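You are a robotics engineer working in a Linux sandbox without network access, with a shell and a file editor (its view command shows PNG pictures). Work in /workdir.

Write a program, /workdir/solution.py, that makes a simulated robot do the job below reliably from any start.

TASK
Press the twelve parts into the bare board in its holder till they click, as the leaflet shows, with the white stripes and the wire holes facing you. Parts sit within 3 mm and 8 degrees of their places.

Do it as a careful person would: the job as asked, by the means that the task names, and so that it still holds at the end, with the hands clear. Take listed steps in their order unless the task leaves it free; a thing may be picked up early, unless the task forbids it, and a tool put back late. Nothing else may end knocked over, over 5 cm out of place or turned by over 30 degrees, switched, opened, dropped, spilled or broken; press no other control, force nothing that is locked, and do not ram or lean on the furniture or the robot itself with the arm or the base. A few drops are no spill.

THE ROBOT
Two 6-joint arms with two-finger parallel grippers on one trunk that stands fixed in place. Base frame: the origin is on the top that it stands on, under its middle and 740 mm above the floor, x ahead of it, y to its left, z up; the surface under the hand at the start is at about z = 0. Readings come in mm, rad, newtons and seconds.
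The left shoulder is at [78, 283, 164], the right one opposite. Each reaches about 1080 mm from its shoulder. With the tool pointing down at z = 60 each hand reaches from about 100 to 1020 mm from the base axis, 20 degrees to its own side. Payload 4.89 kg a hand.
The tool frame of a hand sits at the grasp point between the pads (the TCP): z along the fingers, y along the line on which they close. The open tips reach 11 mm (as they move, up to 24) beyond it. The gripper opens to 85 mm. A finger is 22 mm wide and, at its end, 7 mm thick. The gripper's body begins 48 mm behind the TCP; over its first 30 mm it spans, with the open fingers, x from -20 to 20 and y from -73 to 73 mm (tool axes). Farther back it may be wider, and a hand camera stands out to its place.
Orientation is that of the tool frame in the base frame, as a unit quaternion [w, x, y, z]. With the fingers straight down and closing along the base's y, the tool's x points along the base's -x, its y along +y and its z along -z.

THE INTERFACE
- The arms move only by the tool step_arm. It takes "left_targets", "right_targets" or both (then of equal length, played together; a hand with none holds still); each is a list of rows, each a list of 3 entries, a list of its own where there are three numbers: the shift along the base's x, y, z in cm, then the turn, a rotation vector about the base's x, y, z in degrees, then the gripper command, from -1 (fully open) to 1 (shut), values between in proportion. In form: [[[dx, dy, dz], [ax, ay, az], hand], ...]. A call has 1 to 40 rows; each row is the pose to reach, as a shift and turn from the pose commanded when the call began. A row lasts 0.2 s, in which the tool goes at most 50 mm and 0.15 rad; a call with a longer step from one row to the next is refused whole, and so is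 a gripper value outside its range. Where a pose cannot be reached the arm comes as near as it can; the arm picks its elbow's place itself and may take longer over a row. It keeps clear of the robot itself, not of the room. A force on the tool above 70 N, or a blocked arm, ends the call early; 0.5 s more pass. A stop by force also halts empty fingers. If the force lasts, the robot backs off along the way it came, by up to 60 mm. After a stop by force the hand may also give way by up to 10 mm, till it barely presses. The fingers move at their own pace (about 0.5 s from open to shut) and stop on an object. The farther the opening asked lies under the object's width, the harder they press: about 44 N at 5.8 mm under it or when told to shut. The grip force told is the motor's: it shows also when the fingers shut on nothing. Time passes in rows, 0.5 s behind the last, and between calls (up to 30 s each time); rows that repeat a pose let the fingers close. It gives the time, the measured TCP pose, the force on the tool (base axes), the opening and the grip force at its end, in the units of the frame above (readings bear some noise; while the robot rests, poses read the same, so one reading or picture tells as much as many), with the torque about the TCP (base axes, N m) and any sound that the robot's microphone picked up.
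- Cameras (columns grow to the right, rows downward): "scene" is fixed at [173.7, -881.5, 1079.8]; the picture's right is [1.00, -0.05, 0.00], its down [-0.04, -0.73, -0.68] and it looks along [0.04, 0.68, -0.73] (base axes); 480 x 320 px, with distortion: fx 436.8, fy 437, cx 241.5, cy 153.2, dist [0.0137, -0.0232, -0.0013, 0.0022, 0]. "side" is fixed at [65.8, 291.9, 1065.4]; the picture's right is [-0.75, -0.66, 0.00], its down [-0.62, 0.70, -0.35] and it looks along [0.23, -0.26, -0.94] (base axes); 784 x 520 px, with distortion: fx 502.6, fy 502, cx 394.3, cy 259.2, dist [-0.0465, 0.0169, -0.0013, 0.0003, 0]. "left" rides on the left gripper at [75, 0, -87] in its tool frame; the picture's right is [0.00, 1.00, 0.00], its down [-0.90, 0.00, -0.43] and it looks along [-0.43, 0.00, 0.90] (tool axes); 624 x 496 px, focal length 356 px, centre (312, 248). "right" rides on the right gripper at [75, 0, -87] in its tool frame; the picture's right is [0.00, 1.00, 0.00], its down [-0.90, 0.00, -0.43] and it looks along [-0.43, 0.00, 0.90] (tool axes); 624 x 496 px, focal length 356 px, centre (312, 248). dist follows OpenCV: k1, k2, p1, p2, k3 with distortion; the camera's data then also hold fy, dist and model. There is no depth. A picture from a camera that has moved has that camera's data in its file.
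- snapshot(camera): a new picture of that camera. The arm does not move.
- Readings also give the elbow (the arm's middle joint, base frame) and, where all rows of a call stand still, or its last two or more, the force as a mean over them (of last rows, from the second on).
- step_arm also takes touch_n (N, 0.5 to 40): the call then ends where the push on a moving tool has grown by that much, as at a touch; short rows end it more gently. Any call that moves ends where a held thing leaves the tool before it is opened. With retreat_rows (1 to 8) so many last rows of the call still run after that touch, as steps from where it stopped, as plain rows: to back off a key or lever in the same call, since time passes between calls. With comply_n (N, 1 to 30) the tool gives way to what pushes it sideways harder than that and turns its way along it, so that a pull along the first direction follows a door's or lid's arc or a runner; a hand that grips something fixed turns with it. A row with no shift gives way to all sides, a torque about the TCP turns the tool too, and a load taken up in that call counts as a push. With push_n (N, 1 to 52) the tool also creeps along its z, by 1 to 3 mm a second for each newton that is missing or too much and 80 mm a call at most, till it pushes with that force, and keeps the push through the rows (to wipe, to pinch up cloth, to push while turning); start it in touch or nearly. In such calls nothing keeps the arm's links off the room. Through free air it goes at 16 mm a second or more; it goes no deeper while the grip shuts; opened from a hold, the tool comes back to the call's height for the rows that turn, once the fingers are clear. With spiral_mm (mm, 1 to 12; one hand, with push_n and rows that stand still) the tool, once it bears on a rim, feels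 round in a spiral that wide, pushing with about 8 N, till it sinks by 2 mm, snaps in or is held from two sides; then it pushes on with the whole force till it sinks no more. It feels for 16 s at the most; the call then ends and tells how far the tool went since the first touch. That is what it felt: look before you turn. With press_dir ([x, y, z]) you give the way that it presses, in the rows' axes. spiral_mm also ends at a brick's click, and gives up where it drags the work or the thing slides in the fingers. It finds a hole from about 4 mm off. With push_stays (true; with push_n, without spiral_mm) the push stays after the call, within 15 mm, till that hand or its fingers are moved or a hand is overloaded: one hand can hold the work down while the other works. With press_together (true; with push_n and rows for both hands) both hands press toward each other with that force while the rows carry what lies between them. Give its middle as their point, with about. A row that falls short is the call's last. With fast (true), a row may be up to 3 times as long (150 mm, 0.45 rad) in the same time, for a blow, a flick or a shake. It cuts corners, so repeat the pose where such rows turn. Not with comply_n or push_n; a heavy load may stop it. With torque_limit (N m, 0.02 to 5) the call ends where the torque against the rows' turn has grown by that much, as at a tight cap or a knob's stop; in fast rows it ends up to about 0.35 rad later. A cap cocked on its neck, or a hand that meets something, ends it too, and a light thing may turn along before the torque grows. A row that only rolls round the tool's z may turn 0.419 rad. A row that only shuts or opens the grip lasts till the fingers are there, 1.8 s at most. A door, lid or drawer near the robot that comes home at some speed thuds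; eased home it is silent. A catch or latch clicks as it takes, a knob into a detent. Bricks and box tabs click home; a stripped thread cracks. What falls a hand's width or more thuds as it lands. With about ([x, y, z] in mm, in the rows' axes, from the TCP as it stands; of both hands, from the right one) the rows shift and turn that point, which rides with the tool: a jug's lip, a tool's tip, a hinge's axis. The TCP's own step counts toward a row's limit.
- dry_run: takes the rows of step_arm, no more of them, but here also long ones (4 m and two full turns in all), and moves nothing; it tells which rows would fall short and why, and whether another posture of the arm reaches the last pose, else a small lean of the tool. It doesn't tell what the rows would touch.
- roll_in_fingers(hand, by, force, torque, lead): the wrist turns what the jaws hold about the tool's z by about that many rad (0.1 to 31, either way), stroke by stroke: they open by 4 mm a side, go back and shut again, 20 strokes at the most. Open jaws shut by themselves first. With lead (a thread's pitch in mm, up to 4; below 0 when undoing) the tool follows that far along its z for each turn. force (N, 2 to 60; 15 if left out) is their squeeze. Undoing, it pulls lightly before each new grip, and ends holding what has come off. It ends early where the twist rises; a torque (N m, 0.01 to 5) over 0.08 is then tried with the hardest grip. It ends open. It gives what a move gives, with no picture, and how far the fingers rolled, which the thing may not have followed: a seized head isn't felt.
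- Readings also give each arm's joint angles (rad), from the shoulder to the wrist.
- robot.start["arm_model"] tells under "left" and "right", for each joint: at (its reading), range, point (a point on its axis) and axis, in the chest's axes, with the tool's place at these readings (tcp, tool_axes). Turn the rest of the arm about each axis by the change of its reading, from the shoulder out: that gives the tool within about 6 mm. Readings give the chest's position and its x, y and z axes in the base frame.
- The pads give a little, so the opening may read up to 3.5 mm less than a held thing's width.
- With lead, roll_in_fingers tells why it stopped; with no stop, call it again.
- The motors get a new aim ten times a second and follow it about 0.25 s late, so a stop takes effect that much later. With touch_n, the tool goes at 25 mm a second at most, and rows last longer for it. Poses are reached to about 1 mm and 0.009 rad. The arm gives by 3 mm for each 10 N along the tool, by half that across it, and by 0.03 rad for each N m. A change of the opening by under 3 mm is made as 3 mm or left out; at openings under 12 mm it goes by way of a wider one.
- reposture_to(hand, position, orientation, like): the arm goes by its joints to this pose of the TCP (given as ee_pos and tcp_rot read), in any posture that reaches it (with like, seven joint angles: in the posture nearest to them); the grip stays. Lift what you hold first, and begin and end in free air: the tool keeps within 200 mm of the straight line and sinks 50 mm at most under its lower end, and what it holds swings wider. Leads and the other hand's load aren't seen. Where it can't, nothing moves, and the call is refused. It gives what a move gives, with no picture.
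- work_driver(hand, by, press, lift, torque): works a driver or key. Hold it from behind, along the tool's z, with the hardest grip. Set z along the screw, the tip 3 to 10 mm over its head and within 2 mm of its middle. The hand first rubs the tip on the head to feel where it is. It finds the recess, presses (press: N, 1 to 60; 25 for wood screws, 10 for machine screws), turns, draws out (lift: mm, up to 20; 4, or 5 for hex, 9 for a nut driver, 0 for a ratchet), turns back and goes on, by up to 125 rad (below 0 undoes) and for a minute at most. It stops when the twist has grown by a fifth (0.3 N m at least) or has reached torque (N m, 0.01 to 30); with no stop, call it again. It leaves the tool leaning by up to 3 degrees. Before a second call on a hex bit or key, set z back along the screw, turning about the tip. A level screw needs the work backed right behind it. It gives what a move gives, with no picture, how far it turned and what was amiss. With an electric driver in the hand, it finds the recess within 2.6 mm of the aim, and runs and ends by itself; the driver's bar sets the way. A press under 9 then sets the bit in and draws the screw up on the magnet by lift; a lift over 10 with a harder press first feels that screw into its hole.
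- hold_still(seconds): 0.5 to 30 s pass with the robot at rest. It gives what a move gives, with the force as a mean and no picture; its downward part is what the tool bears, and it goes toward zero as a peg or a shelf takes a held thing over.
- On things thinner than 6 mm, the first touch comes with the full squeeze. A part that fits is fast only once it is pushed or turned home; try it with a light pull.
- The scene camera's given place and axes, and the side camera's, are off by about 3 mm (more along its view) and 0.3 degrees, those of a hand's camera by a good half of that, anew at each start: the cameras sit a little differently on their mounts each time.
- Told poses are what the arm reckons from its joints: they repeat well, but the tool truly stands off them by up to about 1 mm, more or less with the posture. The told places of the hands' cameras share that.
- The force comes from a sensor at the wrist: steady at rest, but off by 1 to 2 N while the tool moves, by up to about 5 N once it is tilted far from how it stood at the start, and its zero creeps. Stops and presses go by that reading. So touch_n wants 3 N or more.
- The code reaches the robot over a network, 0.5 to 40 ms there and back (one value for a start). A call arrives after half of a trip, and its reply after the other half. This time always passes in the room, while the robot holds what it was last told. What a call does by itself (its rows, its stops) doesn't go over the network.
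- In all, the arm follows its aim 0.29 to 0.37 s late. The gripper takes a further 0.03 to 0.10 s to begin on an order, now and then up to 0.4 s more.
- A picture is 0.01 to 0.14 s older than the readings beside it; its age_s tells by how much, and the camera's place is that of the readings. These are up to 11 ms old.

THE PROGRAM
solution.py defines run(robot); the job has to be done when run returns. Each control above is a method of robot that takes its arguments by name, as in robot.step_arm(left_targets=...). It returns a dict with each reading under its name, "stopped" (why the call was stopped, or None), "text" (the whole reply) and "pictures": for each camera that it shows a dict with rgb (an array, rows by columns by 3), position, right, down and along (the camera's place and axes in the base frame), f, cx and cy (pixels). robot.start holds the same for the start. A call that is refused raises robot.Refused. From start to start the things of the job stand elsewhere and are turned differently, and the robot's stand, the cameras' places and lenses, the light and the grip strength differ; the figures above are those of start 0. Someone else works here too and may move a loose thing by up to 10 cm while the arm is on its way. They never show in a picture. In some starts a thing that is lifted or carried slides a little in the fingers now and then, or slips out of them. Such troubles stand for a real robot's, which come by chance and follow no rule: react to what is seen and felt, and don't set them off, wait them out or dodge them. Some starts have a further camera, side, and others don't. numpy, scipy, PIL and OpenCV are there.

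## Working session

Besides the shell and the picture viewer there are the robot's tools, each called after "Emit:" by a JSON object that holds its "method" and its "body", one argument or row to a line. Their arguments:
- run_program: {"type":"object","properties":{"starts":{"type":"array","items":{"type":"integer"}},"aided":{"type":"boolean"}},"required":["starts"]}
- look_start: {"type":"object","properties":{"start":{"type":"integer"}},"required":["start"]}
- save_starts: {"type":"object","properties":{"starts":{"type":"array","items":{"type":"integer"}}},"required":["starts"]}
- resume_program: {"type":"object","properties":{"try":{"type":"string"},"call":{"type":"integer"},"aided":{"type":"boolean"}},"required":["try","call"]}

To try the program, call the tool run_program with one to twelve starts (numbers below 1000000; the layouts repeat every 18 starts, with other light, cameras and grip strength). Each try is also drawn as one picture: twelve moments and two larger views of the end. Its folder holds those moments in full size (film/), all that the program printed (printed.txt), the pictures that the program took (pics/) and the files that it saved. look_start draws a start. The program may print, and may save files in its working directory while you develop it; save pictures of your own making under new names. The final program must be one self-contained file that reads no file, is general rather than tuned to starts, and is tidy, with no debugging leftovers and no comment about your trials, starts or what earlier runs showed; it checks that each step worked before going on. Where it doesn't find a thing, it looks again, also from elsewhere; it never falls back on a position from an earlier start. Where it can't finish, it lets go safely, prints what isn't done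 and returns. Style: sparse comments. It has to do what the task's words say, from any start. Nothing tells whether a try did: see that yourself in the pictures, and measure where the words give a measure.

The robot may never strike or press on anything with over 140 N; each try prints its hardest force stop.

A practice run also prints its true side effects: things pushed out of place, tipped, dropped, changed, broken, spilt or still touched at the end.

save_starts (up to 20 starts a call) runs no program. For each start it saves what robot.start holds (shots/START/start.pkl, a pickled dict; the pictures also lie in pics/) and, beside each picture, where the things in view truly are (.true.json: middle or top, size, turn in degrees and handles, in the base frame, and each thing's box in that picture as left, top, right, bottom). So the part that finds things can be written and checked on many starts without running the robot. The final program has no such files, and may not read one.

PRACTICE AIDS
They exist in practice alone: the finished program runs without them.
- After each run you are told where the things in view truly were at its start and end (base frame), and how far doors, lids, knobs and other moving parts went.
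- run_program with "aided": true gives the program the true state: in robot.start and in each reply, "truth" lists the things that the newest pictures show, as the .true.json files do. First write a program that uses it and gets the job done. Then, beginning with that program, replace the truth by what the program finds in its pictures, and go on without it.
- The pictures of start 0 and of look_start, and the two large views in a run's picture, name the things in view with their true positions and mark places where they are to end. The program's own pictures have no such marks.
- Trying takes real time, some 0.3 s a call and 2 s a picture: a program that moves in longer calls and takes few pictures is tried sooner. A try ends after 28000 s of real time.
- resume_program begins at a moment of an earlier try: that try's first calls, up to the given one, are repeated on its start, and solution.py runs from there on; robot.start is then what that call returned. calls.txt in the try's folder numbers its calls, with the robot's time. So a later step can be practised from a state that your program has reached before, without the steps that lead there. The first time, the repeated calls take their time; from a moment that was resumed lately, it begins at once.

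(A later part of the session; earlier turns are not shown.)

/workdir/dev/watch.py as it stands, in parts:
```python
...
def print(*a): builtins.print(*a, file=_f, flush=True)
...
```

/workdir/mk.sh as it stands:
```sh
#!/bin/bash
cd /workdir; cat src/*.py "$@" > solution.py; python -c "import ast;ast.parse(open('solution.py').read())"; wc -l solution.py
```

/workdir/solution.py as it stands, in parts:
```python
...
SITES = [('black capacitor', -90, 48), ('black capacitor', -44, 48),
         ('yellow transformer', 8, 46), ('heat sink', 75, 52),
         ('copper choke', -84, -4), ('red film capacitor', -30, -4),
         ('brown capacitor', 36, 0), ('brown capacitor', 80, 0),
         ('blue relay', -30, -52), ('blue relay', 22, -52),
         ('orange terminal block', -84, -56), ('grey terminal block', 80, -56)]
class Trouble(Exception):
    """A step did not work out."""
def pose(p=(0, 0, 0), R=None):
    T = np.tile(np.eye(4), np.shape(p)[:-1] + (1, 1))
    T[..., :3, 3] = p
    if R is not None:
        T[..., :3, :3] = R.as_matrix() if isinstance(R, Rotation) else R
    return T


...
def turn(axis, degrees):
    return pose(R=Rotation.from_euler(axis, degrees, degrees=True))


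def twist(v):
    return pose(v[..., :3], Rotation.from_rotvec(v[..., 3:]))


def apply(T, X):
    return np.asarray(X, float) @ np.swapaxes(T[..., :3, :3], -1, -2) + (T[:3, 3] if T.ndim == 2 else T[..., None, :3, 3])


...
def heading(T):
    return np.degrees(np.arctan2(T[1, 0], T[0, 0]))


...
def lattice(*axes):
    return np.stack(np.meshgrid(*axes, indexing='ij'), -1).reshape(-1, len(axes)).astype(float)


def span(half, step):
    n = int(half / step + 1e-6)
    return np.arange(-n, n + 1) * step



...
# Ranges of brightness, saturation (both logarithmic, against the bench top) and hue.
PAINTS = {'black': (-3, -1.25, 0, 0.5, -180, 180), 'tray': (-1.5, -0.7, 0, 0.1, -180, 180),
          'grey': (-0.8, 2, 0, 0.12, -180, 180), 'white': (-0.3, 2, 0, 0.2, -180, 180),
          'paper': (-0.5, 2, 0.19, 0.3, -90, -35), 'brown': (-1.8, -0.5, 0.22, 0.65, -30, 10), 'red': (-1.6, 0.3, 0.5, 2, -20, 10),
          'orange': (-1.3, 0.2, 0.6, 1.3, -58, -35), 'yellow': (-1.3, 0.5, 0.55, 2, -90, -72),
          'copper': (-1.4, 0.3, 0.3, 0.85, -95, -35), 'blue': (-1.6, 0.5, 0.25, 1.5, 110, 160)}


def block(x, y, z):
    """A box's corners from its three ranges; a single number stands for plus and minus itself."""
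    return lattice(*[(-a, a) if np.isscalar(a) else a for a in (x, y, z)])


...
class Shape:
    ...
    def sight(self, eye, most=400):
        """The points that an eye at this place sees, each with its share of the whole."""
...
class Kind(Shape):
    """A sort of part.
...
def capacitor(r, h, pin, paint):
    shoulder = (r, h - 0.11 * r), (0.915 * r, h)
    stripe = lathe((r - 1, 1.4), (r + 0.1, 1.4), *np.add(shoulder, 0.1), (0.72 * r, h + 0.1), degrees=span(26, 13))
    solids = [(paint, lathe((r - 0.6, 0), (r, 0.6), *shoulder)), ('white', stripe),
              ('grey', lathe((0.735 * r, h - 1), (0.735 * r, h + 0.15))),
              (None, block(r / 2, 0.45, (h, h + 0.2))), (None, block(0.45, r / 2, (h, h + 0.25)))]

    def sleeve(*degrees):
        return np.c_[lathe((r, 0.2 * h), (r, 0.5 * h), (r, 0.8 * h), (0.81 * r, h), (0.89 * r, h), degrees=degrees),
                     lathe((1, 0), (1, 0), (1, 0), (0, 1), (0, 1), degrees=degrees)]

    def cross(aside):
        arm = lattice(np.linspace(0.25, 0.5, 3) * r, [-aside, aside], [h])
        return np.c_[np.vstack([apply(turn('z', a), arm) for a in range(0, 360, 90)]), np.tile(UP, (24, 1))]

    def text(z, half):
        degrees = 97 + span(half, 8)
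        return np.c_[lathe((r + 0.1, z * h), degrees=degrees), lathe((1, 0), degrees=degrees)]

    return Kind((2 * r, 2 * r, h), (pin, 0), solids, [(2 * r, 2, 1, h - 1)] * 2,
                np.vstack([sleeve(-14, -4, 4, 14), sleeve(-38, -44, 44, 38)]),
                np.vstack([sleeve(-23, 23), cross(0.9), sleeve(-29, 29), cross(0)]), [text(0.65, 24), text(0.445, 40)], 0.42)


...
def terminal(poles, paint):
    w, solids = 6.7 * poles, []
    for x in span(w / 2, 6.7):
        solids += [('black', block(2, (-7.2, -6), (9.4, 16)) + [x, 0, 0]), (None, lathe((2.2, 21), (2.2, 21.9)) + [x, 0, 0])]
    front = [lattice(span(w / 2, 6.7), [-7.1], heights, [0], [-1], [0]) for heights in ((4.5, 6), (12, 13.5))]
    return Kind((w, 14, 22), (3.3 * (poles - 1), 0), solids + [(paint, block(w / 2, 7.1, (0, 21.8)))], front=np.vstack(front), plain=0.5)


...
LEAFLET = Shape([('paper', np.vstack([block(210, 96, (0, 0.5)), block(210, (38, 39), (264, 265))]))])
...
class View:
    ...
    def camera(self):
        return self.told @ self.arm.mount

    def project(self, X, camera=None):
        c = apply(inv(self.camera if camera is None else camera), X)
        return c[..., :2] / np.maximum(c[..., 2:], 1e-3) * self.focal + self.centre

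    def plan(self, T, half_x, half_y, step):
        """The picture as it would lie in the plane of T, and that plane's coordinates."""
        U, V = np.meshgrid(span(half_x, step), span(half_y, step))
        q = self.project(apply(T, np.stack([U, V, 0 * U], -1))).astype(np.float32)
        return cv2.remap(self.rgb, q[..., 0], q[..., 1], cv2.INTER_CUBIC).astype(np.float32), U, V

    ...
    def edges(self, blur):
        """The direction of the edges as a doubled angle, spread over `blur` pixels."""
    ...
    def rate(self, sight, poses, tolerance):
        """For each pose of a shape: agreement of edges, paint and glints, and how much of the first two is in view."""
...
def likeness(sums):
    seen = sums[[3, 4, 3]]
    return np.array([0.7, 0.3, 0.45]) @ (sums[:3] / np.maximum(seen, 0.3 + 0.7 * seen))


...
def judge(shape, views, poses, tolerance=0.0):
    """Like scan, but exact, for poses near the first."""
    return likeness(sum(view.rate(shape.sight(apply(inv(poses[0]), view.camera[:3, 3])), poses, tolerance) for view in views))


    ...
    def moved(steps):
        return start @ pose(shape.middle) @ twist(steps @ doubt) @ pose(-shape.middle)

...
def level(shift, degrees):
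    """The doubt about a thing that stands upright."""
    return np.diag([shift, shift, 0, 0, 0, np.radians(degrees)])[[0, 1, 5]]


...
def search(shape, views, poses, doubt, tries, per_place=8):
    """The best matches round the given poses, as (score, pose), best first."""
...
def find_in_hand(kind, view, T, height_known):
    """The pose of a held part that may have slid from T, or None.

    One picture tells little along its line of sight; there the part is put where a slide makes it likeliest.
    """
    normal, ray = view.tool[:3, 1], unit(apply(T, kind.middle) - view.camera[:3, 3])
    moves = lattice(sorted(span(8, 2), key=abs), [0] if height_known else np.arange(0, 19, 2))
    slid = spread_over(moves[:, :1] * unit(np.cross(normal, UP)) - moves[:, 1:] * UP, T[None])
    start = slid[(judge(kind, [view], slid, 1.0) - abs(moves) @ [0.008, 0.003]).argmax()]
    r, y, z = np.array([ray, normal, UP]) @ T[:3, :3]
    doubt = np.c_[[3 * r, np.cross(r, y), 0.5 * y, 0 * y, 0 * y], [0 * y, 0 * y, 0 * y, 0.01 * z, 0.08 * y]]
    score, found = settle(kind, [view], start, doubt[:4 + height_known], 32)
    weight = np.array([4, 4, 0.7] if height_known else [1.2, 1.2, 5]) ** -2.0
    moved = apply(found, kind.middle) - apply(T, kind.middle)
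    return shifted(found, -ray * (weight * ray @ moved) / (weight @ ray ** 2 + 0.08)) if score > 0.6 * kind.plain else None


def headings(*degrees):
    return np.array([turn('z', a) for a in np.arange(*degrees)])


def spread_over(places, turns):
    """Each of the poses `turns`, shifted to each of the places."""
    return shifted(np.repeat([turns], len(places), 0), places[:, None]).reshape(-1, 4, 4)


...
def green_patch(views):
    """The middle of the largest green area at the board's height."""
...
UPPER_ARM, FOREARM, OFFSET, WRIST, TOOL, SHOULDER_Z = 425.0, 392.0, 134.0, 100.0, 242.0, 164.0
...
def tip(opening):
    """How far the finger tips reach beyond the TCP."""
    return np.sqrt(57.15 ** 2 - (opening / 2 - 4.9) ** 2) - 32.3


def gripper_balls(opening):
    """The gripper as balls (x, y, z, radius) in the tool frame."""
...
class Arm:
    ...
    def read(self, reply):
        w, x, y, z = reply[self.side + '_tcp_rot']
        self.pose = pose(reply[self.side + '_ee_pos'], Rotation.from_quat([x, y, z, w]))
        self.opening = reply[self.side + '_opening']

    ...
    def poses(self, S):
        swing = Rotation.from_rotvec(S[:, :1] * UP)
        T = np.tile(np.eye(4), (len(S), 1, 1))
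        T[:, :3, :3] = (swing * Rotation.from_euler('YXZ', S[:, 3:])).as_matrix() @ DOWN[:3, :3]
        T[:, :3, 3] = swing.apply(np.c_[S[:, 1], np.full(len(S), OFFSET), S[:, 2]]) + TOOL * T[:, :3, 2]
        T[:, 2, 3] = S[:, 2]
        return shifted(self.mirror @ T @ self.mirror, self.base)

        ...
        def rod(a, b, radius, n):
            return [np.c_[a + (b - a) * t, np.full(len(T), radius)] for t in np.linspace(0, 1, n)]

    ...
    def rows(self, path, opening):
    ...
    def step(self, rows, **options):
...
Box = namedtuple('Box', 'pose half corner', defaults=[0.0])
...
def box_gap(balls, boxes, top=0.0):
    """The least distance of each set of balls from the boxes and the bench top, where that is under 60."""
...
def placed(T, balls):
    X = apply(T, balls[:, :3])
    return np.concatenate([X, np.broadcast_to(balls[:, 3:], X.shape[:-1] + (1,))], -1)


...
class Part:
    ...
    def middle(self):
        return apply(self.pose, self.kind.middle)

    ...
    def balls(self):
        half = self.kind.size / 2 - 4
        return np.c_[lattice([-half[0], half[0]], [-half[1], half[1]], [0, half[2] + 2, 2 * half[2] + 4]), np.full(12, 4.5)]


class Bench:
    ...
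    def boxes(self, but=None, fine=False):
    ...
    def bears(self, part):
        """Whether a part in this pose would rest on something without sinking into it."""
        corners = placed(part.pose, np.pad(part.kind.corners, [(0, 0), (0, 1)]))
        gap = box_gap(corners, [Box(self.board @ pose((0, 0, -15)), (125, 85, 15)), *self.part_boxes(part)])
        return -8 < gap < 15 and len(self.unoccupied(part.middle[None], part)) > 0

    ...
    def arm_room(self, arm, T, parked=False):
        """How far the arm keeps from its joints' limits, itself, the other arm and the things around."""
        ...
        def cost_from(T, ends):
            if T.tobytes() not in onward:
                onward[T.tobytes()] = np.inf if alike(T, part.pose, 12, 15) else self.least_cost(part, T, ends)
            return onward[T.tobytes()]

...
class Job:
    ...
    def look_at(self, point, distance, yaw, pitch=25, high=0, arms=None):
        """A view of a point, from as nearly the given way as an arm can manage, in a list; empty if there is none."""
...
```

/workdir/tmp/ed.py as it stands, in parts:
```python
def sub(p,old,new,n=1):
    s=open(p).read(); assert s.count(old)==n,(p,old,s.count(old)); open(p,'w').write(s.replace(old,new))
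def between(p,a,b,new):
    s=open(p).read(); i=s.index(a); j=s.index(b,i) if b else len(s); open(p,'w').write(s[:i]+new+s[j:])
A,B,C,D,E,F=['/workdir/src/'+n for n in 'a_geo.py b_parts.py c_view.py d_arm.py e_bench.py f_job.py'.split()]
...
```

```bash
cd /workdir && cat src/f_job.py
```

```text
# ---------------------------------------------------------------- the job


class Job:
    def __init__(self, robot):
        self.arms = [Arm(robot, 'left'), Arm(robot, 'right')]
        self.bench = Bench(self.arms)
        self.failed = []

    # Getting about

    def travel(self, arm, goal, opening, load=None):
        route = partial(self.bench.route, arm, arm.pose, goal, load.width if load else max(opening, arm.opening), load)
        path = route() or load and route(give=5)
        if not path:
            raise Trouble(f'the {arm.side} hand has no free way')
        arm.follow(path, opening, check=True)

    def rise(self, arm):
        """Go up to a safe height; where the arm's own shoulder is in the way, slant away from it."""
        height, away = max(350 - arm.pose[2, 3], 0), unit((arm.pose[:3, 3] - arm.base) * [1, 1, 0])
        for slant in (0, 0.25, 0.5):
            path = line(arm.pose, shifted(arm.pose, height * UP + slant * min(height, 200) * away), 35)
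            if arm.can_follow(path, arm.asked):
                return arm.follow(path)
        raise Trouble(f'the {arm.side} hand cannot rise')

    def park(self, arm):
        if norm(arm.pose - arm.rest) > 10:
            try:
                self.travel(arm, arm.rest, arm.asked)
            except Trouble:
                self.rise(arm)
                arm.follow(arm.sweep(arm.pose, arm.rest), check=True)

    def take_turn(self, arm):
        self.park(self.arms[arm is self.arms[0]])

    # Looking

    def look_at(self, point, distance, yaw, pitch=25, high=0, arms=None):
        """A view of a point, from as nearly the given way as an arm can manage, in a list; empty if there is none."""
        ways = lattice(np.arange(-180, 180, 15), [0, 12, 25, 38, 50], [distance, distance + 35])
        T = np.array([aiming(point, d, y + yaw, p, high) for y, p, d in ways])
        costs = []
        for arm in self.arms:
            free = (self.bench.arm_room(arm, T, True) > 8) & (box_gap(placed(T, gripper_balls(85)), self.bench.boxes()) > 15)
            cost = (ways[:, 0] / 30) ** 2 + ((ways[:, 1] - pitch) / 14) ** 2 + (ways[:, 2] > distance) / 2
            cost += (np.maximum(arm.posture(T)[:, 1] - 500, 0) / 110) ** 2 + 2 * (norm(arm.pose - arm.rest) < 10)
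            costs.append(np.where(free & (arm in (arms or self.arms)), cost, np.inf))
        costs = np.array(costs)
        for k, i in zip(*np.unravel_index(np.argsort(costs, axis=None)[:8], costs.shape)):
            if np.isfinite(costs[k, i]):
                self.take_turn(self.arms[k])
                try:
                    self.travel(self.arms[k], T[i], 85)
                except Trouble:
                    continue
                return [self.arms[k].look()]
        return []

    def look_round(self, point, distance, yaws=(0, 110, -110), pitch=28):
        return [view for yaw in yaws for view in self.look_at(point, distance, yaw, pitch, 9)]

    def overview(self):
        x, y = self.bench.board[:2, 3]
        return [view for dx, dy, yaw in ((60, -400, 0), (30, -220, 90), (60, 0, 0), (30, 220, -90), (60, 400, 0))
                for view in self.look_at(np.array([x + dx, y + dy, 0]), 440, yaw, 0)]

    def find_furniture(self, views):
        bench, trays = self.bench, find_trays(views)
        unmoved = [T for T in trays if any(norm(T[:3, 3] - old[:3, 3]) < 12 for old in bench.trays)]
        bench.rails = [R for R in bench.rails if any(norm(R[:3, 3] - T[:3, 3]) < 100 for T in unmoved)]
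        bench.trays, bench.leaflet = trays, find_leaflet(views, bench.board)

    def measure_board(self, arm, near):
        views, boards = [], []
        for yaw in (0, 90, -90, 45, -45, 135, -135):
            for view in self.look_at(near - 15 * turn('z', yaw)[:3, 0], 215, yaw, arms=[arm]):
                board = match_board(view, near)
                if board is not None:
                    views.append(view)
                    boards.append(board)
                    near = board[:3, 3]
            if len(views) == 3:
                break
        if len(views) < 2:
            raise Trouble("the board's holes are not to be seen")
        arm.board, arm.mount = calibrate(views, boards)
        self.bench.board = arm.board

    def survey(self):
        for arm in self.arms:
            self.rise(arm)
        for arm in self.arms:
            arm.follow(arm.sweep(arm.pose, arm.rest), check=True)
        for y in (0, -250, 250):
            near = green_patch(self.look_at(np.array([340, y, 0]), 440, 0, 0))
            if near is not None:
                break
        else:
            raise Trouble('the board is not to be seen')
        self.bench.board = flat(*near, -90)
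        self.find_furniture(self.overview())
        for arm in self.arms[::-1]:
            self.measure_board(arm, self.bench.board[:3, 3])

    def missing(self):
        return Counter(name for name, _, _ in SITES) - Counter(part.name for part in self.bench.parts if part.state != 'lost')

    def take_stock(self):
        """Find all the parts that are not seated yet."""
        bench = self.bench
        earlier = [part for part in bench.parts if part.state != 'seated']
        stood = [part for part in earlier if part.state == 'loose' and tilt(part.pose) < 0.1]
        matches, wanted = [], set(self.missing()) | {part.name for part in earlier}
        for tray in bench.trays[::-1]:
            views = self.look_round(tray[:3, 3] + 20 * UP, 250)
            places = apply(tray, lattice(span(92, 4), span(62, 4), [RAIL_Z]))
            for name in sorted(wanted) if views else []:
                kind = KINDS[name]
                poses = spread_over(places, headings(0, 360 if kind.rounded else 180, 15))
                matches += [(score, name, T, views) for score, T in search(kind, views, poses, level(2.5, 8), 3)]
        bench.parts = [part for part in bench.parts if part.state == 'seated']
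        found = []
        for score, name, T, views in sorted(matches, key=lambda match: -match[0]):
            part = Part(name, T)
            if score > part.kind.plain and self.missing()[name] and bench.bears(part):
                bench.parts.append(part)
                found.append((part, views))
        for part, views in found:
            if not earlier or any(old.name == part.name and norm(old.middle - part.middle) < 4 for old in stood):
                self.find_front(part, views)
                bench.note_rails(part)
            elif not self.examine(part):
                bench.parts.remove(part)
        for name in self.missing().elements():
            hints = [part.middle for part in earlier if part.name == name and len(bench.unoccupied(part.middle[None]))]
            self.hunt(name, hints or [T[:3, 3] for T in bench.trays] + [bench.board[:3, 3]])

    def find_front(self, part, views):
        if part.kind.front is None:
            return
        T, sure = facing(part.kind, views, part.pose)
        if sure < 0.08:
            views = views + self.look_round(part.middle, 190, heading(part.pose) + np.array([90, -90]), 45)
            T, sure = facing(part.kind, views, part.pose)
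        part.pose = settle(part.kind, views, T, level(0.7, 2) if tilt(T) < 0.1 else loose(0.7, 1))[1]

    def examine(self, part):
        """Look closely, from all sides, at a part that may lie any way up; tells whether it is there."""
        middle = part.middle
        views = self.look_round(middle, 185) + self.look_round(middle, 170, (-160, -70, 20, 110), 50)
        if len(views) < 3:
            return False
        score, T = find_any_way_up(part.kind, views, middle)
        part.pose = flat(*T[:3, 3], heading(T)) if tilt(T) < 3 else T
        if tilt(T) < 35:
            self.find_front(part, views)
        return score > 0.9 * part.kind.plain and self.bench.bears(part)

    def hunt(self, name, hints):
        """Search the bench for a part that may lie any way up, beginning where it was last."""
        bench, seen = self.bench, []
        tiles = lattice([130, 290, 450], bench.board[1, 3] + span(640, 160), [0])
        tiles = tiles[np.argsort(np.min([norm(tiles - hint, axis=1) for hint in hints], 0))]
        for tile in bench.surface(np.vstack([hints, tiles])):
            views = self.look_round(tile + 10 * UP, 270, pitch=15)
            places = bench.unoccupied(bench.surface(tile + lattice(span(100, 5), span(100, 5), [0])) + 10 * UP) - 8 * UP
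            parts = (Part(name, T) for T in (find_lying(KINDS[name], views, places) if views else []))
            for part in islice((part for part in parts if bench.bears(part) and all(norm(part.middle - m) > 15 for m in seen)), 2):
                seen.append(part.middle)
                bench.parts.append(part)
                if self.examine(part):
                    return
                bench.parts.remove(part)

    # Handling

    def choose(self, name, goals):
        """A part of this name and a plan that brings it to one of the goals, or else a step nearer."""
        bench = self.bench
        parts = [part for part in bench.parts if part.name == name and part.state == 'loose']
        parts = [part for part in parts if bench.on_board(part.middle)] or parts
        direct = sorted(((part, plan) for part in parts for plan in bench.plans(part, part.pose, goals)),
                        key=lambda option: option[1].cost)
        easy = [(part, plan) for part, plan in direct if plan.cost < AWKWARD and tilt(part.pose) < 35]
        detours = ((part, plan) for part in parts for plan in bench.detours(part, goals) if self.untried(part, plan))
        for part, plan in chain(easy, islice(detours, 60), direct):
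            if self.untried(part, plan) and self.workable(part, plan):
                return part, plan
        raise Trouble(f'there is no way to take a {name}' if parts else f'no {name} is to be found')

    def untried(self, part, plan):
        grip = part.pose @ plan.grasp
        return not plan.arm.shuns(grip) and not any(alike(grip, T, 4, 6) for T in self.failed)

    def workable(self, part, plan):
        arm, take, put, opening = plan.arm, part.pose @ plan.grasp, plan.goal @ plan.grasp, plan.width + SLACK
        part.arm, part.grasp, part.width = arm, plan.grasp, plan.width
        self.take_turn(arm)
        there = self.bench.route(arm, arm.pose, take @ BACK, plan.width + plan.slack)
        on = self.bench.route(arm, shifted(take, 10 * UP), shifted(put, HOVER * UP), plan.width, part)
        if not (there and on):
            return False
        taking, putting = [*there[::len(there) // 12 + 1], take @ BACK, take], [*on[::len(on) // 24 + 1], put]
        if arm.can_follow(taking + putting, opening):
            return True
        if arm.opening > opening + 5:
            arm.grip(opening)  # a dry run reckons with the fingers as they stand
            if arm.can_follow(taking + putting, opening):
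                return True
        if not arm.can_follow(taking + putting[:2], opening):
            arm.refused.append(take)
        return False

    def take(self, part, slack):
        """Go to a part, see that it is still there, and grip it."""
        arm = part.arm
        self.travel(arm, part.pose @ part.grasp @ BACK, part.width + slack)
        upright = tilt(part.pose) < 0.1
        score, T = settle(part.kind, [arm.look()], part.pose, level(2, 3) if upright else loose(1, 1))
        if score < (0.85 if upright else 0.6) * part.kind.plain:
            raise Trouble(f'the {part.name} is not where it was')
        part.pose = T
        self.bench.note_rails(part)
        take = T @ part.grasp
        arm.follow(line(arm.pose, take @ BACK, 12) + line(take @ BACK, take, 12), touch_n=9)
        arm.grip(0)
        part.width -= PIN * (abs(part.grasp[2, 1]) > 0.9 and arm.opening < part.width - PIN / 2)
        if abs(arm.opening - part.width) > 3.5:
            raise Trouble(f'the {part.name} is not in the grip')
        aside = apply(inv(part.grasp), part.kind.middle)[1]
        part.grasp, part.state, arm.clicked = inv(T) @ arm.pose @ pose((0, aside, 0)), 'held', False

    def pull(self, part, height):
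        """Lift a part with a light pull; tells whether it came."""
        return not part.arm.feel(shifted(part.arm.pose, height * UP), 10, 5)

    def measure_grasp(self, part, height_known):
        arm = part.arm
        if not part.is_held():
            raise Trouble(f'the {part.name} has slipped out')
        T = find_in_hand(part.kind, arm.look(holding=True), arm.pose @ inv(part.grasp), height_known)
        if T is not None:
            part.grasp = inv(T) @ arm.pose

    def carry(self, part, goal):
        self.travel(part.arm, shifted(goal @ part.grasp, HOVER * UP), part.arm.asked, part)

    def hover(self, part, goal, height_known=False):
        """Line a held part up over its goal; gives the tool's pose there."""
        self.measure_grasp(part, height_known)
        put, arm = goal @ part.grasp, part.arm
        arm.follow(line(arm.pose, shifted(put, max(arm.pose[2, 3] - put[2, 3], PIN + 5) * UP), 8))
        return put

    def press(self, part, goal):
        """Press a held part into its holes; tells whether it clicked."""
        arm, on_pins = part.arm, False
        for _ in range(4):
            seat = self.hover(part, goal, on_pins)
            arm.feel(shifted(seat, (PIN + 2.5) * UP), 8, 5)
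            on_pins = part.is_held() and 'sank' not in arm.push_down(30, 3, spiral_mm=4)
            if on_pins:
                T = arm.pose @ inv(part.grasp)
                part.grasp = inv(shifted(T, (goal[2, 3] + PIN - T[2, 3]) * UP)) @ arm.pose
            elif part.is_held() and not arm.clicked:
                arm.push_down(42, 8)
            if arm.clicked or not self.pull(part, HOVER):
                return arm.clicked
        raise Trouble(f'the {part.name} does not go in')

    def set_down(self, part, goal):
        arm, put = part.arm, self.hover(part, goal)
        arm.feel(shifted(put, 6 * UP), 5, 5)
        arm.feel(shifted(put, -7 * UP), 4, 1.5)
        if arm.pose[2, 3] > put[2, 3] + 3 and abs(goal[2, 3] - RAIL_Z) < 0.1:
            arm.push_down(8, 3, spiral_mm=3)
        self.let_go(part, goal)

    def let_go(self, part, T):
        arm = part.arm
        part.pose, part.state = T, 'loose'
        arm.grip(part.width + SLACK - 1)
        arm.follow(line(arm.pose, shifted(arm.pose, 45 * UP), 12))

    def sits(self, part):
        """Whether a part that was just let go is seen in its place; a second look is taken from elsewhere."""
        for views in (lambda: [part.arm.look()], lambda: self.look_round(part.middle, 185)):
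            score, T = settle(part.kind, views() or [part.arm.look()], part.pose, level(1.5, 3))
            if score > 0.8 * part.kind.plain and alike(T, part.pose, 3, 8):
                return True
        return False

    def free_hand(self, part):
        """After trouble: put the part back where it was taken, or else just open the fingers and draw back."""
        arm = part.arm
        with suppress(Trouble):
            if part.is_held() and self.pull(part, 10):
                self.carry(part, part.pose)
                return self.set_down(part, part.pose)
        if part.is_held():
            arm.feel(shifted(arm.pose, -UP * min(arm.pose[2, 3], 150)), 5, 5)
        if part.state == 'held':
            part.pose, part.state = arm.pose @ inv(part.grasp), 'lost'
        arm.grip(max(arm.opening + 4, part.width + SLACK) if arm.asked < 1 else arm.asked)
        arm.feel(shifted(arm.pose, 50 * UP), 15, 5)

    def insert(self, part, goal):
        """Seat a gripped part; tells whether it is home. One that sticks without a click is left for a second grip."""
        arm = part.arm
        goal = arm.board @ inv(self.bench.board) @ goal
        if self.pull(part, 10):
            self.carry(part, goal)
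            home = self.press(part, goal)
        elif alike(part.pose, goal, 5, 8):
            arm.push_down(42, 8)
            home = True
        else:
            raise Trouble(f'the {part.name} is stuck')
        self.let_go(part, goal)
        if not self.sits(part):
            raise Trouble(f'the {part.name} is not in its place')
        part.state = 'seated' if home else 'loose'
        return home

    def put_aside(self, part, goal):
        if not self.pull(part, 10):
            raise Trouble(f'the {part.name} is stuck')
        self.carry(part, goal)
        self.set_down(part, goal)
        if not self.examine(part):
            raise Trouble(f'the {part.name} is not where it was put')

    def fit(self, name, x, y):
        """Bring one part into its place, whatever happens to it on the way."""
        site = self.bench.board @ pose((x, y, 0))
        goals = [site] if KINDS[name].front is not None else [site, site @ turn('z', 180)]
        patience, self.failed = 14, []
        while patience > 0:
            part, patience = None, patience - 1
            try:
                part, plan = self.choose(name, goals)
                grip = part.pose @ plan.grasp
                self.take(part, plan.slack)
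                if not any(plan.goal is goal for goal in goals):
                    self.put_aside(part, plan.goal)
                elif self.insert(part, plan.goal):
                    return
            except Trouble as trouble:
                print(trouble)
                if part is None:
                    patience, self.failed = patience - 4, []
                else:
                    self.failed.append(grip)
                    with suppress(Trouble):
                        self.free_hand(part)
                    with suppress(Trouble):
                        self.rise(part.arm)
                with suppress(Trouble):
                    self.find_furniture(self.overview())
                    self.take_stock()
        raise Trouble(f'the {name} cannot be fitted')


def run(robot):
    job, todo = Job(robot), list(SITES)
    try:
        job.survey()
        job.take_stock()
        while todo:
            job.fit(*todo[0])
            todo.pop(0)
    except Trouble as trouble:
        print(f'Stopped: {trouble}. Not fitted:', ', '.join(name for name, _, _ in todo))
    for arm in job.arms:
        try:
            job.park(arm)
        except Trouble as trouble:
            print(trouble)
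```

```bash
cd /workdir && cp solution.py tmp/before_wrap.py && cp -r src tmp/src_before_wrap && awk 'length>120 {print FILENAME":"FNR": "$0}' src/*.py; cat tmp/ed.py
```

```text
src/a_geo.py:57:     return np.asarray(X, float) @ np.swapaxes(T[..., :3, :3], -1, -2) + (T[:3, 3] if T.ndim == 2 else T[..., None, :3, 3])
src/b_parts.py:9:           'paper': (-0.5, 2, 0.19, 0.3, -90, -35), 'brown': (-1.8, -0.5, 0.22, 0.65, -30, 10), 'red': (-1.6, 0.3, 0.5, 2, -20, 10),
src/b_parts.py:140:                 np.vstack([sleeve(-23, 23), cross(0.9), sleeve(-29, 29), cross(0)]), [text(0.65, 24), text(0.445, 40)], 0.42)
src/b_parts.py:152:     return Kind((42, 20, 38), (15, 0), fins + [('grey', block(20.4, 1.5, (0, 37.7))), ('black', block(7, 5.5, (6, 25.6)))])
src/b_parts.py:158:     solids = [('white', block(15.8, 10.3, (0, 2.3))), ('copper', apply(axle, ring)), (None, apply(axle, lathe((6.3, -7.6), (6.3, 7.6))))]
src/b_parts.py:170:         solids += [('black', block(2, (-7.2, -6), (9.4, 16)) + [x, 0, 0]), (None, lathe((2.2, 21), (2.2, 21.9)) + [x, 0, 0])]
src/b_parts.py:172:     return Kind((w, 14, 22), (3.3 * (poles - 1), 0), solids + [(paint, block(w / 2, 7.1, (0, 21.8)))], front=np.vstack(front), plain=0.5)
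src/b_parts.py:177:          'red film capacitor': casing(27, 13.2, 20.8, (11, 0), 'red', 6), 'blue relay': casing(29, 16.1, 24, (11, 5), 'blue', 9),
src/c_view.py:36:         link = np.vstack([block(13, (y + 2, y + 22), (z - 46, z - 36)), block(19, (y / 2 + 12, y / 4 + 62), (-76, -68))])
src/c_view.py:79:         u, v, depth = (np.float32(lens @ poses).reshape(-1, 4) @ sight.points).reshape(len(poses), 3, -1).transpose(1, 0, 2)
src/c_view.py:84:         field = cv2.remap(self.edges(0 if blur < 1 else 2 ** round(np.log2(min(blur, 8)))), u[:, :n], v[:, :n], cv2.INTER_LINEAR)
src/c_view.py:90:         return np.array([edge @ sight.length, paint @ sight.area / 255, glint @ sight.glint, field[..., 2] @ sight.length,
src/c_view.py:120:     return likeness(sum(view.rate(shape.sight(apply(inv(poses[0]), view.camera[:3, 3])), poses, tolerance) for view in views))
src/c_view.py:134:         score = judge(shape, views, moved(steps), 0.6 * norm(spread @ reach) / np.sqrt(len(mean))) - 0.003 * (steps ** 2).sum(1)
src/c_view.py:215:     return shifted(found, -ray * (weight * ray @ moved) / (weight @ ray ** 2 + 0.08)) if score > 0.6 * kind.plain else None
src/c_view.py:239:     score, T = search(LEAFLET, views, spread_over(places, turn('z', heading(board)) @ headings(-32, 33, 4)), level(8, 2), 4)[0]
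src/c_view.py:246:     turns = [*(turn('x', a) for a in (0, 21, -21, 180)), *(turn('x', 90) @ headings(0, 360, 30 if kind.rounded else 90))]
src/c_view.py:264:     flips = (np.array(ends[:2 if kind.rounded else 6])[:, None] @ headings(0, 360, 15 if kind.rounded else 90)).reshape(-1, 4, 4)
src/c_view.py:281:     return cv2.matchTemplate(image @ np.float32([0.5, 0.2, 0.3]), ring, cv2.TM_CCOEFF_NORMED), U[n:-n, n:-n], V[n:-n, n:-n]
src/c_view.py:335:             terms.append((view.project(apply(board, holes), view.told @ twist((x[3:9] + own) * scale)) - pixels).ravel() / 0.15)
src/d_arm.py:26:     body = [[0, 0, -68, 24], [0, 0, -100, 39], [0, 0, -135, 42], [80, 12, -97, 21], [80, -12, -97, 21], [55, 0, -118, 20]]
src/d_arm.py:31:     """The tool pose whose camera sees a point toward `yaw`, `pitch` degrees off the vertical, `high` above the middle."""
src/d_arm.py:90:         lift = np.arctan2(u, v) - np.arccos(np.clip((UPPER_ARM ** 2 + d ** 2 - FOREARM ** 2) / (2 * UPPER_ARM * d), -1, 1))
src/d_arm.py:98:         inner = (rod(shoulder - 140 * UP, shoulder + 10 * UP, 97, 4) + rod(shoulder + 70 * inward, shoulder + 145 * inward, 87, 3)
src/d_arm.py:170:         return self.step(self.rows([self.pose] * rows, 0), push_n=force, press_dir=[0, 0, -1], **options)['stopped'] or ''
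src/d_arm.py:190:     return [pose(A[:3, 3] + d * t, Rotation.from_rotvec(v * t).as_matrix() @ A[:3, :3]) for t in np.arange(1, n + 1) / n]
src/e_bench.py:53:         ways = lattice(sides, span(3 * cramped, 3), heights, span(90 if endwise else 150, 10), [-2, 2, 6, 10][bool(endwise):])
src/e_bench.py:59:         found.append((frame @ T[hold >= 8] @ pose((0, 0, -tip(width))), np.full((hold >= 8).sum(), width), weak[hold >= 8]))
src/e_bench.py:83:         return np.c_[lattice([-half[0], half[0]], [-half[1], half[1]], [0, half[2] + 2, 2 * half[2] + 4]), np.full(12, 4.5)]
src/e_bench.py:102:             boxes += [Box(self.board @ pose((0, 0, -15)), (136, 96, 15)), Box(self.board @ pose((0, 0, -27)), (152, 98, 3))]
src/e_bench.py:153:             room[widths == width] = np.min([box_gap(placed(at, gripper_balls(width)[:15] * [1, s, 1, 1]), boxes) for s in (1, -1)] +
src/e_bench.py:158:         """For each arm and each tool pose: how awkward it is to grip or let go there; infinite where it can't be done."""
src/e_bench.py:201:         cost = np.min([abs(norm(spots - arm.base, axis=1) - 400) for arm in self.arms], 0) + norm(spots - part.middle, axis=1) / 4
src/e_bench.py:218:             plans = [plan for plan in self.plans(part, part.pose, places, limit, cramped) if cost_from(plan.goal, ends) < 60]
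src/e_bench.py:235:         """A free path up from `start`, across, and down to `goal`; `load` is a part in the hand, `give` narrows the margins."""
src/f_job.py:49:             free = (self.bench.arm_room(arm, T, True) > 8) & (box_gap(placed(T, gripper_balls(85)), self.bench.boxes()) > 15)
src/f_job.py:111:         return Counter(name for name, _, _ in SITES) - Counter(part.name for part in self.bench.parts if part.state != 'lost')
src/f_job.py:173:             for part in islice((part for part in parts if bench.bears(part) and all(norm(part.middle - m) > 15 for m in seen)), 2):
def sub(p,old,new,n=1):
    s=open(p).read(); assert s.count(old)==n,(p,old,s.count(old)); open(p,'w').write(s.replace(old,new))
def between(p,a,b,new):
    s=open(p).read(); i=s.index(a); j=s.index(b,i) if b else len(s); open(p,'w').write(s[:i]+new+s[j:])
A,B,C,D,E,F=['/workdir/src/'+n for n in 'a_geo.py b_parts.py c_view.py d_arm.py e_bench.py f_job.py'.split()]
W='/workdir/dev/watch.py'
```

```bash
cd /workdir && cat > tmp/wrap.py <<'EOF'
exec(open('/workdir/tmp/ed.py').read())
sub(A,"""    return np.asarray(X, float) @ np.swapaxes(T[..., :3, :3], -1, -2) + (T[:3, 3] if T.ndim == 2 else T[..., None, :3, 3])
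""","""    origin = T[:3, 3] if T.ndim == 2 else T[..., None, :3, 3]
    return np.asarray(X, float) @ np.swapaxes(T[..., :3, :3], -1, -2) + origin
""")
between(B,"PAINTS = {","\n\n\ndef block","""PAINTS = {'black': (-3, -1.25, 0, 0.5, -180, 180), 'tray': (-1.5, -0.7, 0, 0.1, -180, 180),
          'grey': (-0.8, 2, 0, 0.12, -180, 180), 'white': (-0.3, 2, 0, 0.2, -180, 180),
          'paper': (-0.5, 2, 0.19, 0.3, -90, -35), 'brown': (-1.8, -0.5, 0.22, 0.65, -30, 10),
          'red': (-1.6, 0.3, 0.5, 2, -20, 10), 'orange': (-1.3, 0.2, 0.6, 1.3, -58, -35),
          'yellow': (-1.3, 0.5, 0.55, 2, -90, -72), 'copper': (-1.4, 0.3, 0.3, 0.85, -95, -35),
          'blue': (-1.6, 0.5, 0.25, 1.5, 110, 160)}""")
sub(B,"""                np.vstack([sleeve(-14, -4, 4, 14), sleeve(-38, -44, 44, 38)]),
                np.vstack([sleeve(-23, 23), cross(0.9), sleeve(-29, 29), cross(0)]), [text(0.65, 24), text(0.445, 40)], 0.42)
""","""                front=np.vstack([sleeve(-14, -4, 4, 14), sleeve(-38, -44, 44, 38)]),
                lines=np.vstack([sleeve(-23, 23), cross(0.9), sleeve(-29, 29), cross(0)]),
                label=[text(0.65, 24), text(0.445, 40)], plain=0.42)
""")
sub(B,"""    return Kind((42, 20, 38), (15, 0), fins + [('grey', block(20.4, 1.5, (0, 37.7))), ('black', block(7, 5.5, (6, 25.6)))])
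""","""    web = [('grey', block(20.4, 1.5, (0, 37.7))), ('black', block(7, 5.5, (6, 25.6)))]
    return Kind((42, 20, 38), (15, 0), fins + web)
""")
sub(B,"""('copper', apply(axle, ring)), (None, apply""","""('copper', apply(axle, ring)),
              (None, apply""")
sub(B,"""(9.4, 16)) + [x, 0, 0]), (None, lathe""","""(9.4, 16)) + [x, 0, 0]),
                   (None, lathe""")
sub(B,"""    front = [lattice(span(w / 2, 6.7)""","""    solids.append((paint, block(w / 2, 7.1, (0, 21.8))))
    front = [lattice(span(w / 2, 6.7)""")
sub(B,"solids + [(paint, block(w / 2, 7.1, (0, 21.8)))], front","solids, front")
sub(B,"'red', 6), 'blue relay'","'red', 6),\n         'blue relay'")
sub(C,"(z - 46, z - 36)), block(19","(z - 46, z - 36)),\n                          block(19")
sub(C,"""        u, v, depth = (np.float32(lens @ poses).reshape(-1, 4) @ sight.points).reshape(len(poses), 3, -1).transpose(1, 0, 2)
""","""        image = np.float32(lens @ poses).reshape(-1, 4) @ sight.points
        u, v, depth = image.reshape(len(poses), 3, -1).transpose(1, 0, 2)
""")
sub(C,"""        field = cv2.remap(self.edges(0 if blur < 1 else 2 ** round(np.log2(min(blur, 8)))), u[:, :n], v[:, :n], cv2.INTER_LINEAR)
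""","""        blur = 0 if blur < 1 else 2 ** round(np.log2(min(blur, 8)))
        field = cv2.remap(self.edges(blur), u[:, :n], v[:, :n], cv2.INTER_LINEAR)
""")
sub(C,"""glint @ sight.glint, field[..., 2] @ sight.length,
                         cv2.remap""","""glint @ sight.glint,
                         field[..., 2] @ sight.length, cv2.remap""")
sub(C,"""    return likeness(sum(view.rate(shape.sight(apply(inv(poses[0]), view.camera[:3, 3])), poses, tolerance) for view in views))
""","""    sights = [shape.sight(apply(inv(poses[0]), view.camera[:3, 3])) for view in views]
    return likeness(sum(view.rate(sight, poses, tolerance) for view, sight in zip(views, sights)))
""")
sub(C,"""        score = judge(shape, views, moved(steps), 0.6 * norm(spread @ reach) / np.sqrt(len(mean))) - 0.003 * (steps ** 2).sum(1)
""","""        tolerance = 0.6 * norm(spread @ reach) / np.sqrt(len(mean))
        score = judge(shape, views, moved(steps), tolerance) - 0.003 * (steps ** 2).sum(1)
""")
sub(C,"""    weight = np.array([4, 4, 0.7] if""","""    if score <= 0.6 * kind.plain:
        return None
    weight = np.array([4, 4, 0.7] if""")
sub(C," if score > 0.6 * kind.plain else None","")
sub(C,"""    score, T = search(LEAFLET, views, spread_over(places, turn('z', heading(board)) @ headings(-32, 33, 4)), level(8, 2), 4)[0]
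""","""    poses = spread_over(places, turn('z', heading(board)) @ headings(-32, 33, 4))
    score, T = search(LEAFLET, views, poses, level(8, 2), 4)[0]
""")
sub(C,"""    turns = [*(turn('x', a) for a in (0, 21, -21, 180)), *(turn('x', 90) @ headings(0, 360, 30 if kind.rounded else 90))]
    turns = np.array(turns) @ pose(-kind.middle)
""","""    sides = turn('x', 90) @ headings(0, 360, 30 if kind.rounded else 90)
    turns = np.array([*(turn('x', a) for a in (0, 21, -21, 180)), *sides]) @ pose(-kind.middle)
""")
sub(C,"""    flips = (np.array(ends[:2 if kind.rounded else 6])[:, None] @ headings(0, 360, 15 if kind.rounded else 90)).reshape(-1, 4, 4)
    body = pose((0, 0, kind.size[2] / 2))
    flips = best @ body @ flips @ inv(body)
""","""    flips = np.array(ends[:2 if kind.rounded else 6])[:, None] @ headings(0, 360, 15 if kind.rounded else 90)
    body = pose((0, 0, kind.size[2] / 2))
    flips = best @ body @ flips.reshape(-1, 4, 4) @ inv(body)
""")
sub(C,"""    return cv2.matchTemplate(image @ np.float32([0.5, 0.2, 0.3]), ring, cv2.TM_CCOEFF_NORMED), U[n:-n, n:-n], V[n:-n, n:-n]
""","""    match = cv2.matchTemplate(image @ np.float32([0.5, 0.2, 0.3]), ring, cv2.TM_CCOEFF_NORMED)
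    return match, U[n:-n, n:-n], V[n:-n, n:-n]
""")
sub(C,"""            terms.append((view.project(apply(board, holes), view.told @ twist((x[3:9] + own) * scale)) - pixels).ravel() / 0.15)
""","""            camera = view.told @ twist((x[3:9] + own) * scale)
            terms.append((view.project(apply(board, holes), camera) - pixels).ravel() / 0.15)
""")
sub(D,"[0, 0, -135, 42], [80","[0, 0, -135, 42],\n            [80")
sub(D,"""The tool pose whose camera sees a point toward `yaw`, `pitch` degrees off the vertical, `high` above the middle.""","""The tool pose whose camera sees a point toward `yaw`, `pitch` off the vertical and `high` above the middle.""")
sub(D,"""        lift = np.arctan2(u, v) - np.arccos(np.clip((UPPER_ARM ** 2 + d ** 2 - FOREARM ** 2) / (2 * UPPER_ARM * d), -1, 1))
""","""        bend = (UPPER_ARM ** 2 + d ** 2 - FOREARM ** 2) / (2 * UPPER_ARM * d)
        lift = np.arctan2(u, v) - np.arccos(np.clip(bend, -1, 1))
""")
sub(D,"97, 4) + rod(shoulder + 70","97, 4)\n                 + rod(shoulder + 70")
sub(D,"""        return self.step(self.rows([self.pose] * rows, 0), push_n=force, press_dir=[0, 0, -1], **options)['stopped'] or ''
""","""        reply = self.step(self.rows([self.pose] * rows, 0), push_n=force, press_dir=[0, 0, -1], **options)
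        return reply['stopped'] or ''
""")
sub(D,"""    return [pose(A[:3, 3] + d * t, Rotation.from_rotvec(v * t).as_matrix() @ A[:3, :3]) for t in np.arange(1, n + 1) / n]
""","""    shares = np.arange(1, n + 1) / n
    return [pose(A[:3, 3] + d * t, Rotation.from_rotvec(v * t).as_matrix() @ A[:3, :3]) for t in shares]
""")
sub(E,"""        ways = lattice(sides, span(3 * cramped, 3), heights, span(90 if endwise else 150, 10), [-2, 2, 6, 10][bool(endwise):])
""","""        depths = [2, 6, 10] if endwise else [-2, 2, 6, 10]
        ways = lattice(sides, span(3 * cramped, 3), heights, span(90 if endwise else 150, 10), depths)
""")
sub(E,"""        found.append((frame @ T[hold >= 8] @ pose((0, 0, -tip(width))), np.full((hold >= 8).sum(), width), weak[hold >= 8]))
""","""        firm = hold >= 8
        found.append((frame @ T[firm] @ pose((0, 0, -tip(width))), np.full(firm.sum(), width), weak[firm]))
""")
sub(E,"""        half = self.kind.size / 2 - 4
        return np.c_[lattice([-half[0], half[0]], [-half[1], half[1]], [0, half[2] + 2, 2 * half[2] + 4]), np.full(12, 4.5)]
""","""        x, y, z = self.kind.size / 2 - 4
        return np.c_[lattice([-x, x], [-y, y], [0, z + 2, 2 * z + 4]), np.full(12, 4.5)]
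""")
sub(E,"(136, 96, 15)), Box(self.board","(136, 96, 15)),\n                      Box(self.board")
sub(E,"""            room[widths == width] = np.min([box_gap(placed(at, gripper_balls(width)[:15] * [1, s, 1, 1]), boxes) for s in (1, -1)] +
                                           [box_gap(balls + [0, 0, up, 0], boxes) for up in (0, 12, 30)], 0)
""","""            shut = [box_gap(placed(at, gripper_balls(width)[:15] * [1, s, 1, 1]), boxes) for s in (1, -1)]
            room[widths == width] = np.min(shut + [box_gap(balls + [0, 0, up, 0], boxes) for up in (0, 12, 30)], 0)
""")
sub(E,"For each arm and each tool pose: how awkward it is to grip or let go there; infinite where it can't be done.","For each arm and tool pose: how awkward it is to grip or let go there; infinite where it can't be done.")
sub(E,"""        cost = np.min([abs(norm(spots - arm.base, axis=1) - 400) for arm in self.arms], 0) + norm(spots - part.middle, axis=1) / 4
""","""        cost = np.min([abs(norm(spots - arm.base, axis=1) - 400) for arm in self.arms], 0)
        cost += norm(spots - part.middle, axis=1) / 4
""")
sub(E,"""            plans = [plan for plan in self.plans(part, part.pose, places, limit, cramped) if cost_from(plan.goal, ends) < 60]
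""","""            plans = self.plans(part, part.pose, places, limit, cramped)
            plans = [plan for plan in plans if cost_from(plan.goal, ends) < 60]
""")
sub(E,"""A free path up from `start`, across, and down to `goal`; `load` is a part in the hand, `give` narrows the margins.""","""A free path up from `start`, across, and down to `goal`; `load` is a held part, `give` cuts the margins.""")
sub(F,"""        costs = []
        for arm in self.arms:
            free = (self.bench.arm_room(arm, T, True) > 8) & (box_gap(placed(T, gripper_balls(85)), self.bench.boxes()) > 15)
""","""        costs, gap = [], box_gap(placed(T, gripper_balls(85)), self.bench.boxes())
        for arm in self.arms:
            free = (self.bench.arm_room(arm, T, True) > 8) & (gap > 15)
""")
sub(F,"""        return Counter(name for name, _, _ in SITES) - Counter(part.name for part in self.bench.parts if part.state != 'lost')
""","""        known = Counter(part.name for part in self.bench.parts if part.state != 'lost')
        return Counter(name for name, _, _ in SITES) - known
""")
sub(F,"""            for part in islice((part for part in parts if bench.bears(part) and all(norm(part.middle - m) > 15 for m in seen)), 2):
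""","""            fresh = (part for part in parts if bench.bears(part) and all(norm(part.middle - m) > 15 for m in seen))
            for part in islice(fresh, 2):
""")
EOF
python tmp/wrap.py && ./mk.sh && awk 'length>120 {print FNR": "length": "$0}' solution.py
python - <<'EOF'
import ast,re,builtins
src=open('/workdir/solution.py').read()
t=ast.parse(src)
names=set()
for n in ast.walk(t):
    if isinstance(n,(ast.Import,ast.ImportFrom)):
        for a in n.names: names.add(a.asname or a.name)
    elif isinstance(n,(ast.FunctionDef,ast.ClassDef)): names.add(n.name)
    elif isinstance(n,ast.Name) and isinstance(n.ctx,ast.Store): names.add(n.id)
    elif isinstance(n,ast.Attribute) and isinstance(n.ctx,ast.Store): names.add(n.attr)
    elif isinstance(n,ast.arg): names.add(n.arg)
for k in sorted(names):
    if len(re.findall(r'\b'+re.escape(k)+r'\b',src))<2: print('once:',k)
loads={n.id for n in ast.walk(t) if isinstance(n,ast.Name) and isinstance(n.ctx,ast.Load)}
print('undefined:',[k for k in loads if k not in names and not hasattr(builtins,k)])
# unused locals
for f in ast.walk(t):
    if isinstance(f,ast.FunctionDef):
        st={n.id for n in ast.walk(f) if isinstance(n,ast.Name) and isinstance(n.ctx,ast.Store)}|{a.arg for a in f.args.args}
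        ld={n.id for n in ast.walk(f) if isinstance(n,ast.Name) and isinstance(n.ctx,ast.Load)}
        if st-ld-{'_','self'}: print(f.name,st-ld)
EOF
grep -n -B1 -A1 '^# ------' solution.py | head -60; python - <<'EOF'
import re
s=open('/workdir/solution.py').read()
print([s[:m.start()].count('\n')+1 for m in re.finditer(r'\n{4,}',s)])
EOF
```

```text
1472 solution.py
undefined: ['refusal', 'trouble']
96-
97:# ---------------------------------------------------------------- the things
98-
--
283-
284:# ---------------------------------------------------------------- pictures
285-
--
378-
379:# ---------------------------------------------------------------- finding things
380-
--
561-
562:# ---------------------------------------------------------------- the board
563-
--
632-
633:# ---------------------------------------------------------------- the arms
634-
--
829-
830:# ---------------------------------------------------------------- planning
831-
--
1089-
1090:# ---------------------------------------------------------------- the job
1091-
[93, 826]
```

```bash
cd /workdir && cat > tmp/wrap2.py <<'EOF'
exec(open('/workdir/tmp/ed.py').read())
import re
sub(F,"""        return [view for dx, dy, yaw in ((60, -400, 0), (30, -220, 90), (60, 0, 0), (30, 220, -90), (60, 400, 0))
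                for view in self.look_at(np.array([x + dx, y + dy, 0]), 440, yaw, 0)]
""","""        views = [view for dx, dy, yaw in ((60, -400, 0), (30, -220, 90), (60, 0, 0), (30, 220, -90), (60, 400, 0))
                 for view in self.look_at(np.array([x + dx, y + dy, 0]), 440, yaw, 0)]
        if not views:
            raise Trouble('no hand gets a view of the bench')
        return views
""")
sub(F,"""            near = green_patch(self.look_at(np.array([340, y, 0]), 440, 0, 0))
""","""            views = self.look_at(np.array([340, y, 0]), 440, 0, 0)
            near = green_patch(views) if views else None
""")
for p in (A,B,C,D,E,F):
    s=open(p).read().strip('\n')+'\n'
    s=re.sub(r'(# -{20,} [a-z ]+\n)\n+(?=class |def )',r'\1\n\n',s)
    open(p,'w').write(s if p==A else '\n\n'+s)
EOF
python tmp/wrap2.py && ./mk.sh && awk 'length>120 {print FNR": "length": "$0}' solution.py; python - <<'EOF'
import re
s=open('/workdir/solution.py').read()
print([s[:m.start()].count('\n')+1 for m in re.finditer(r'\n{4,}',s)])
EOF
OMP_NUM_THREADS=1 python -c "import solution; print(len(solution.KINDS))"; diff <(python -c "import ast;print(ast.unparse(ast.parse(open('tmp/before_wrap.py').read())))") <(python -c "import ast;print(ast.unparse(ast.parse(open('solution.py').read())))") | grep -c '^[<>]'
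```

```text
1476 solution.py
[]
9
96
```

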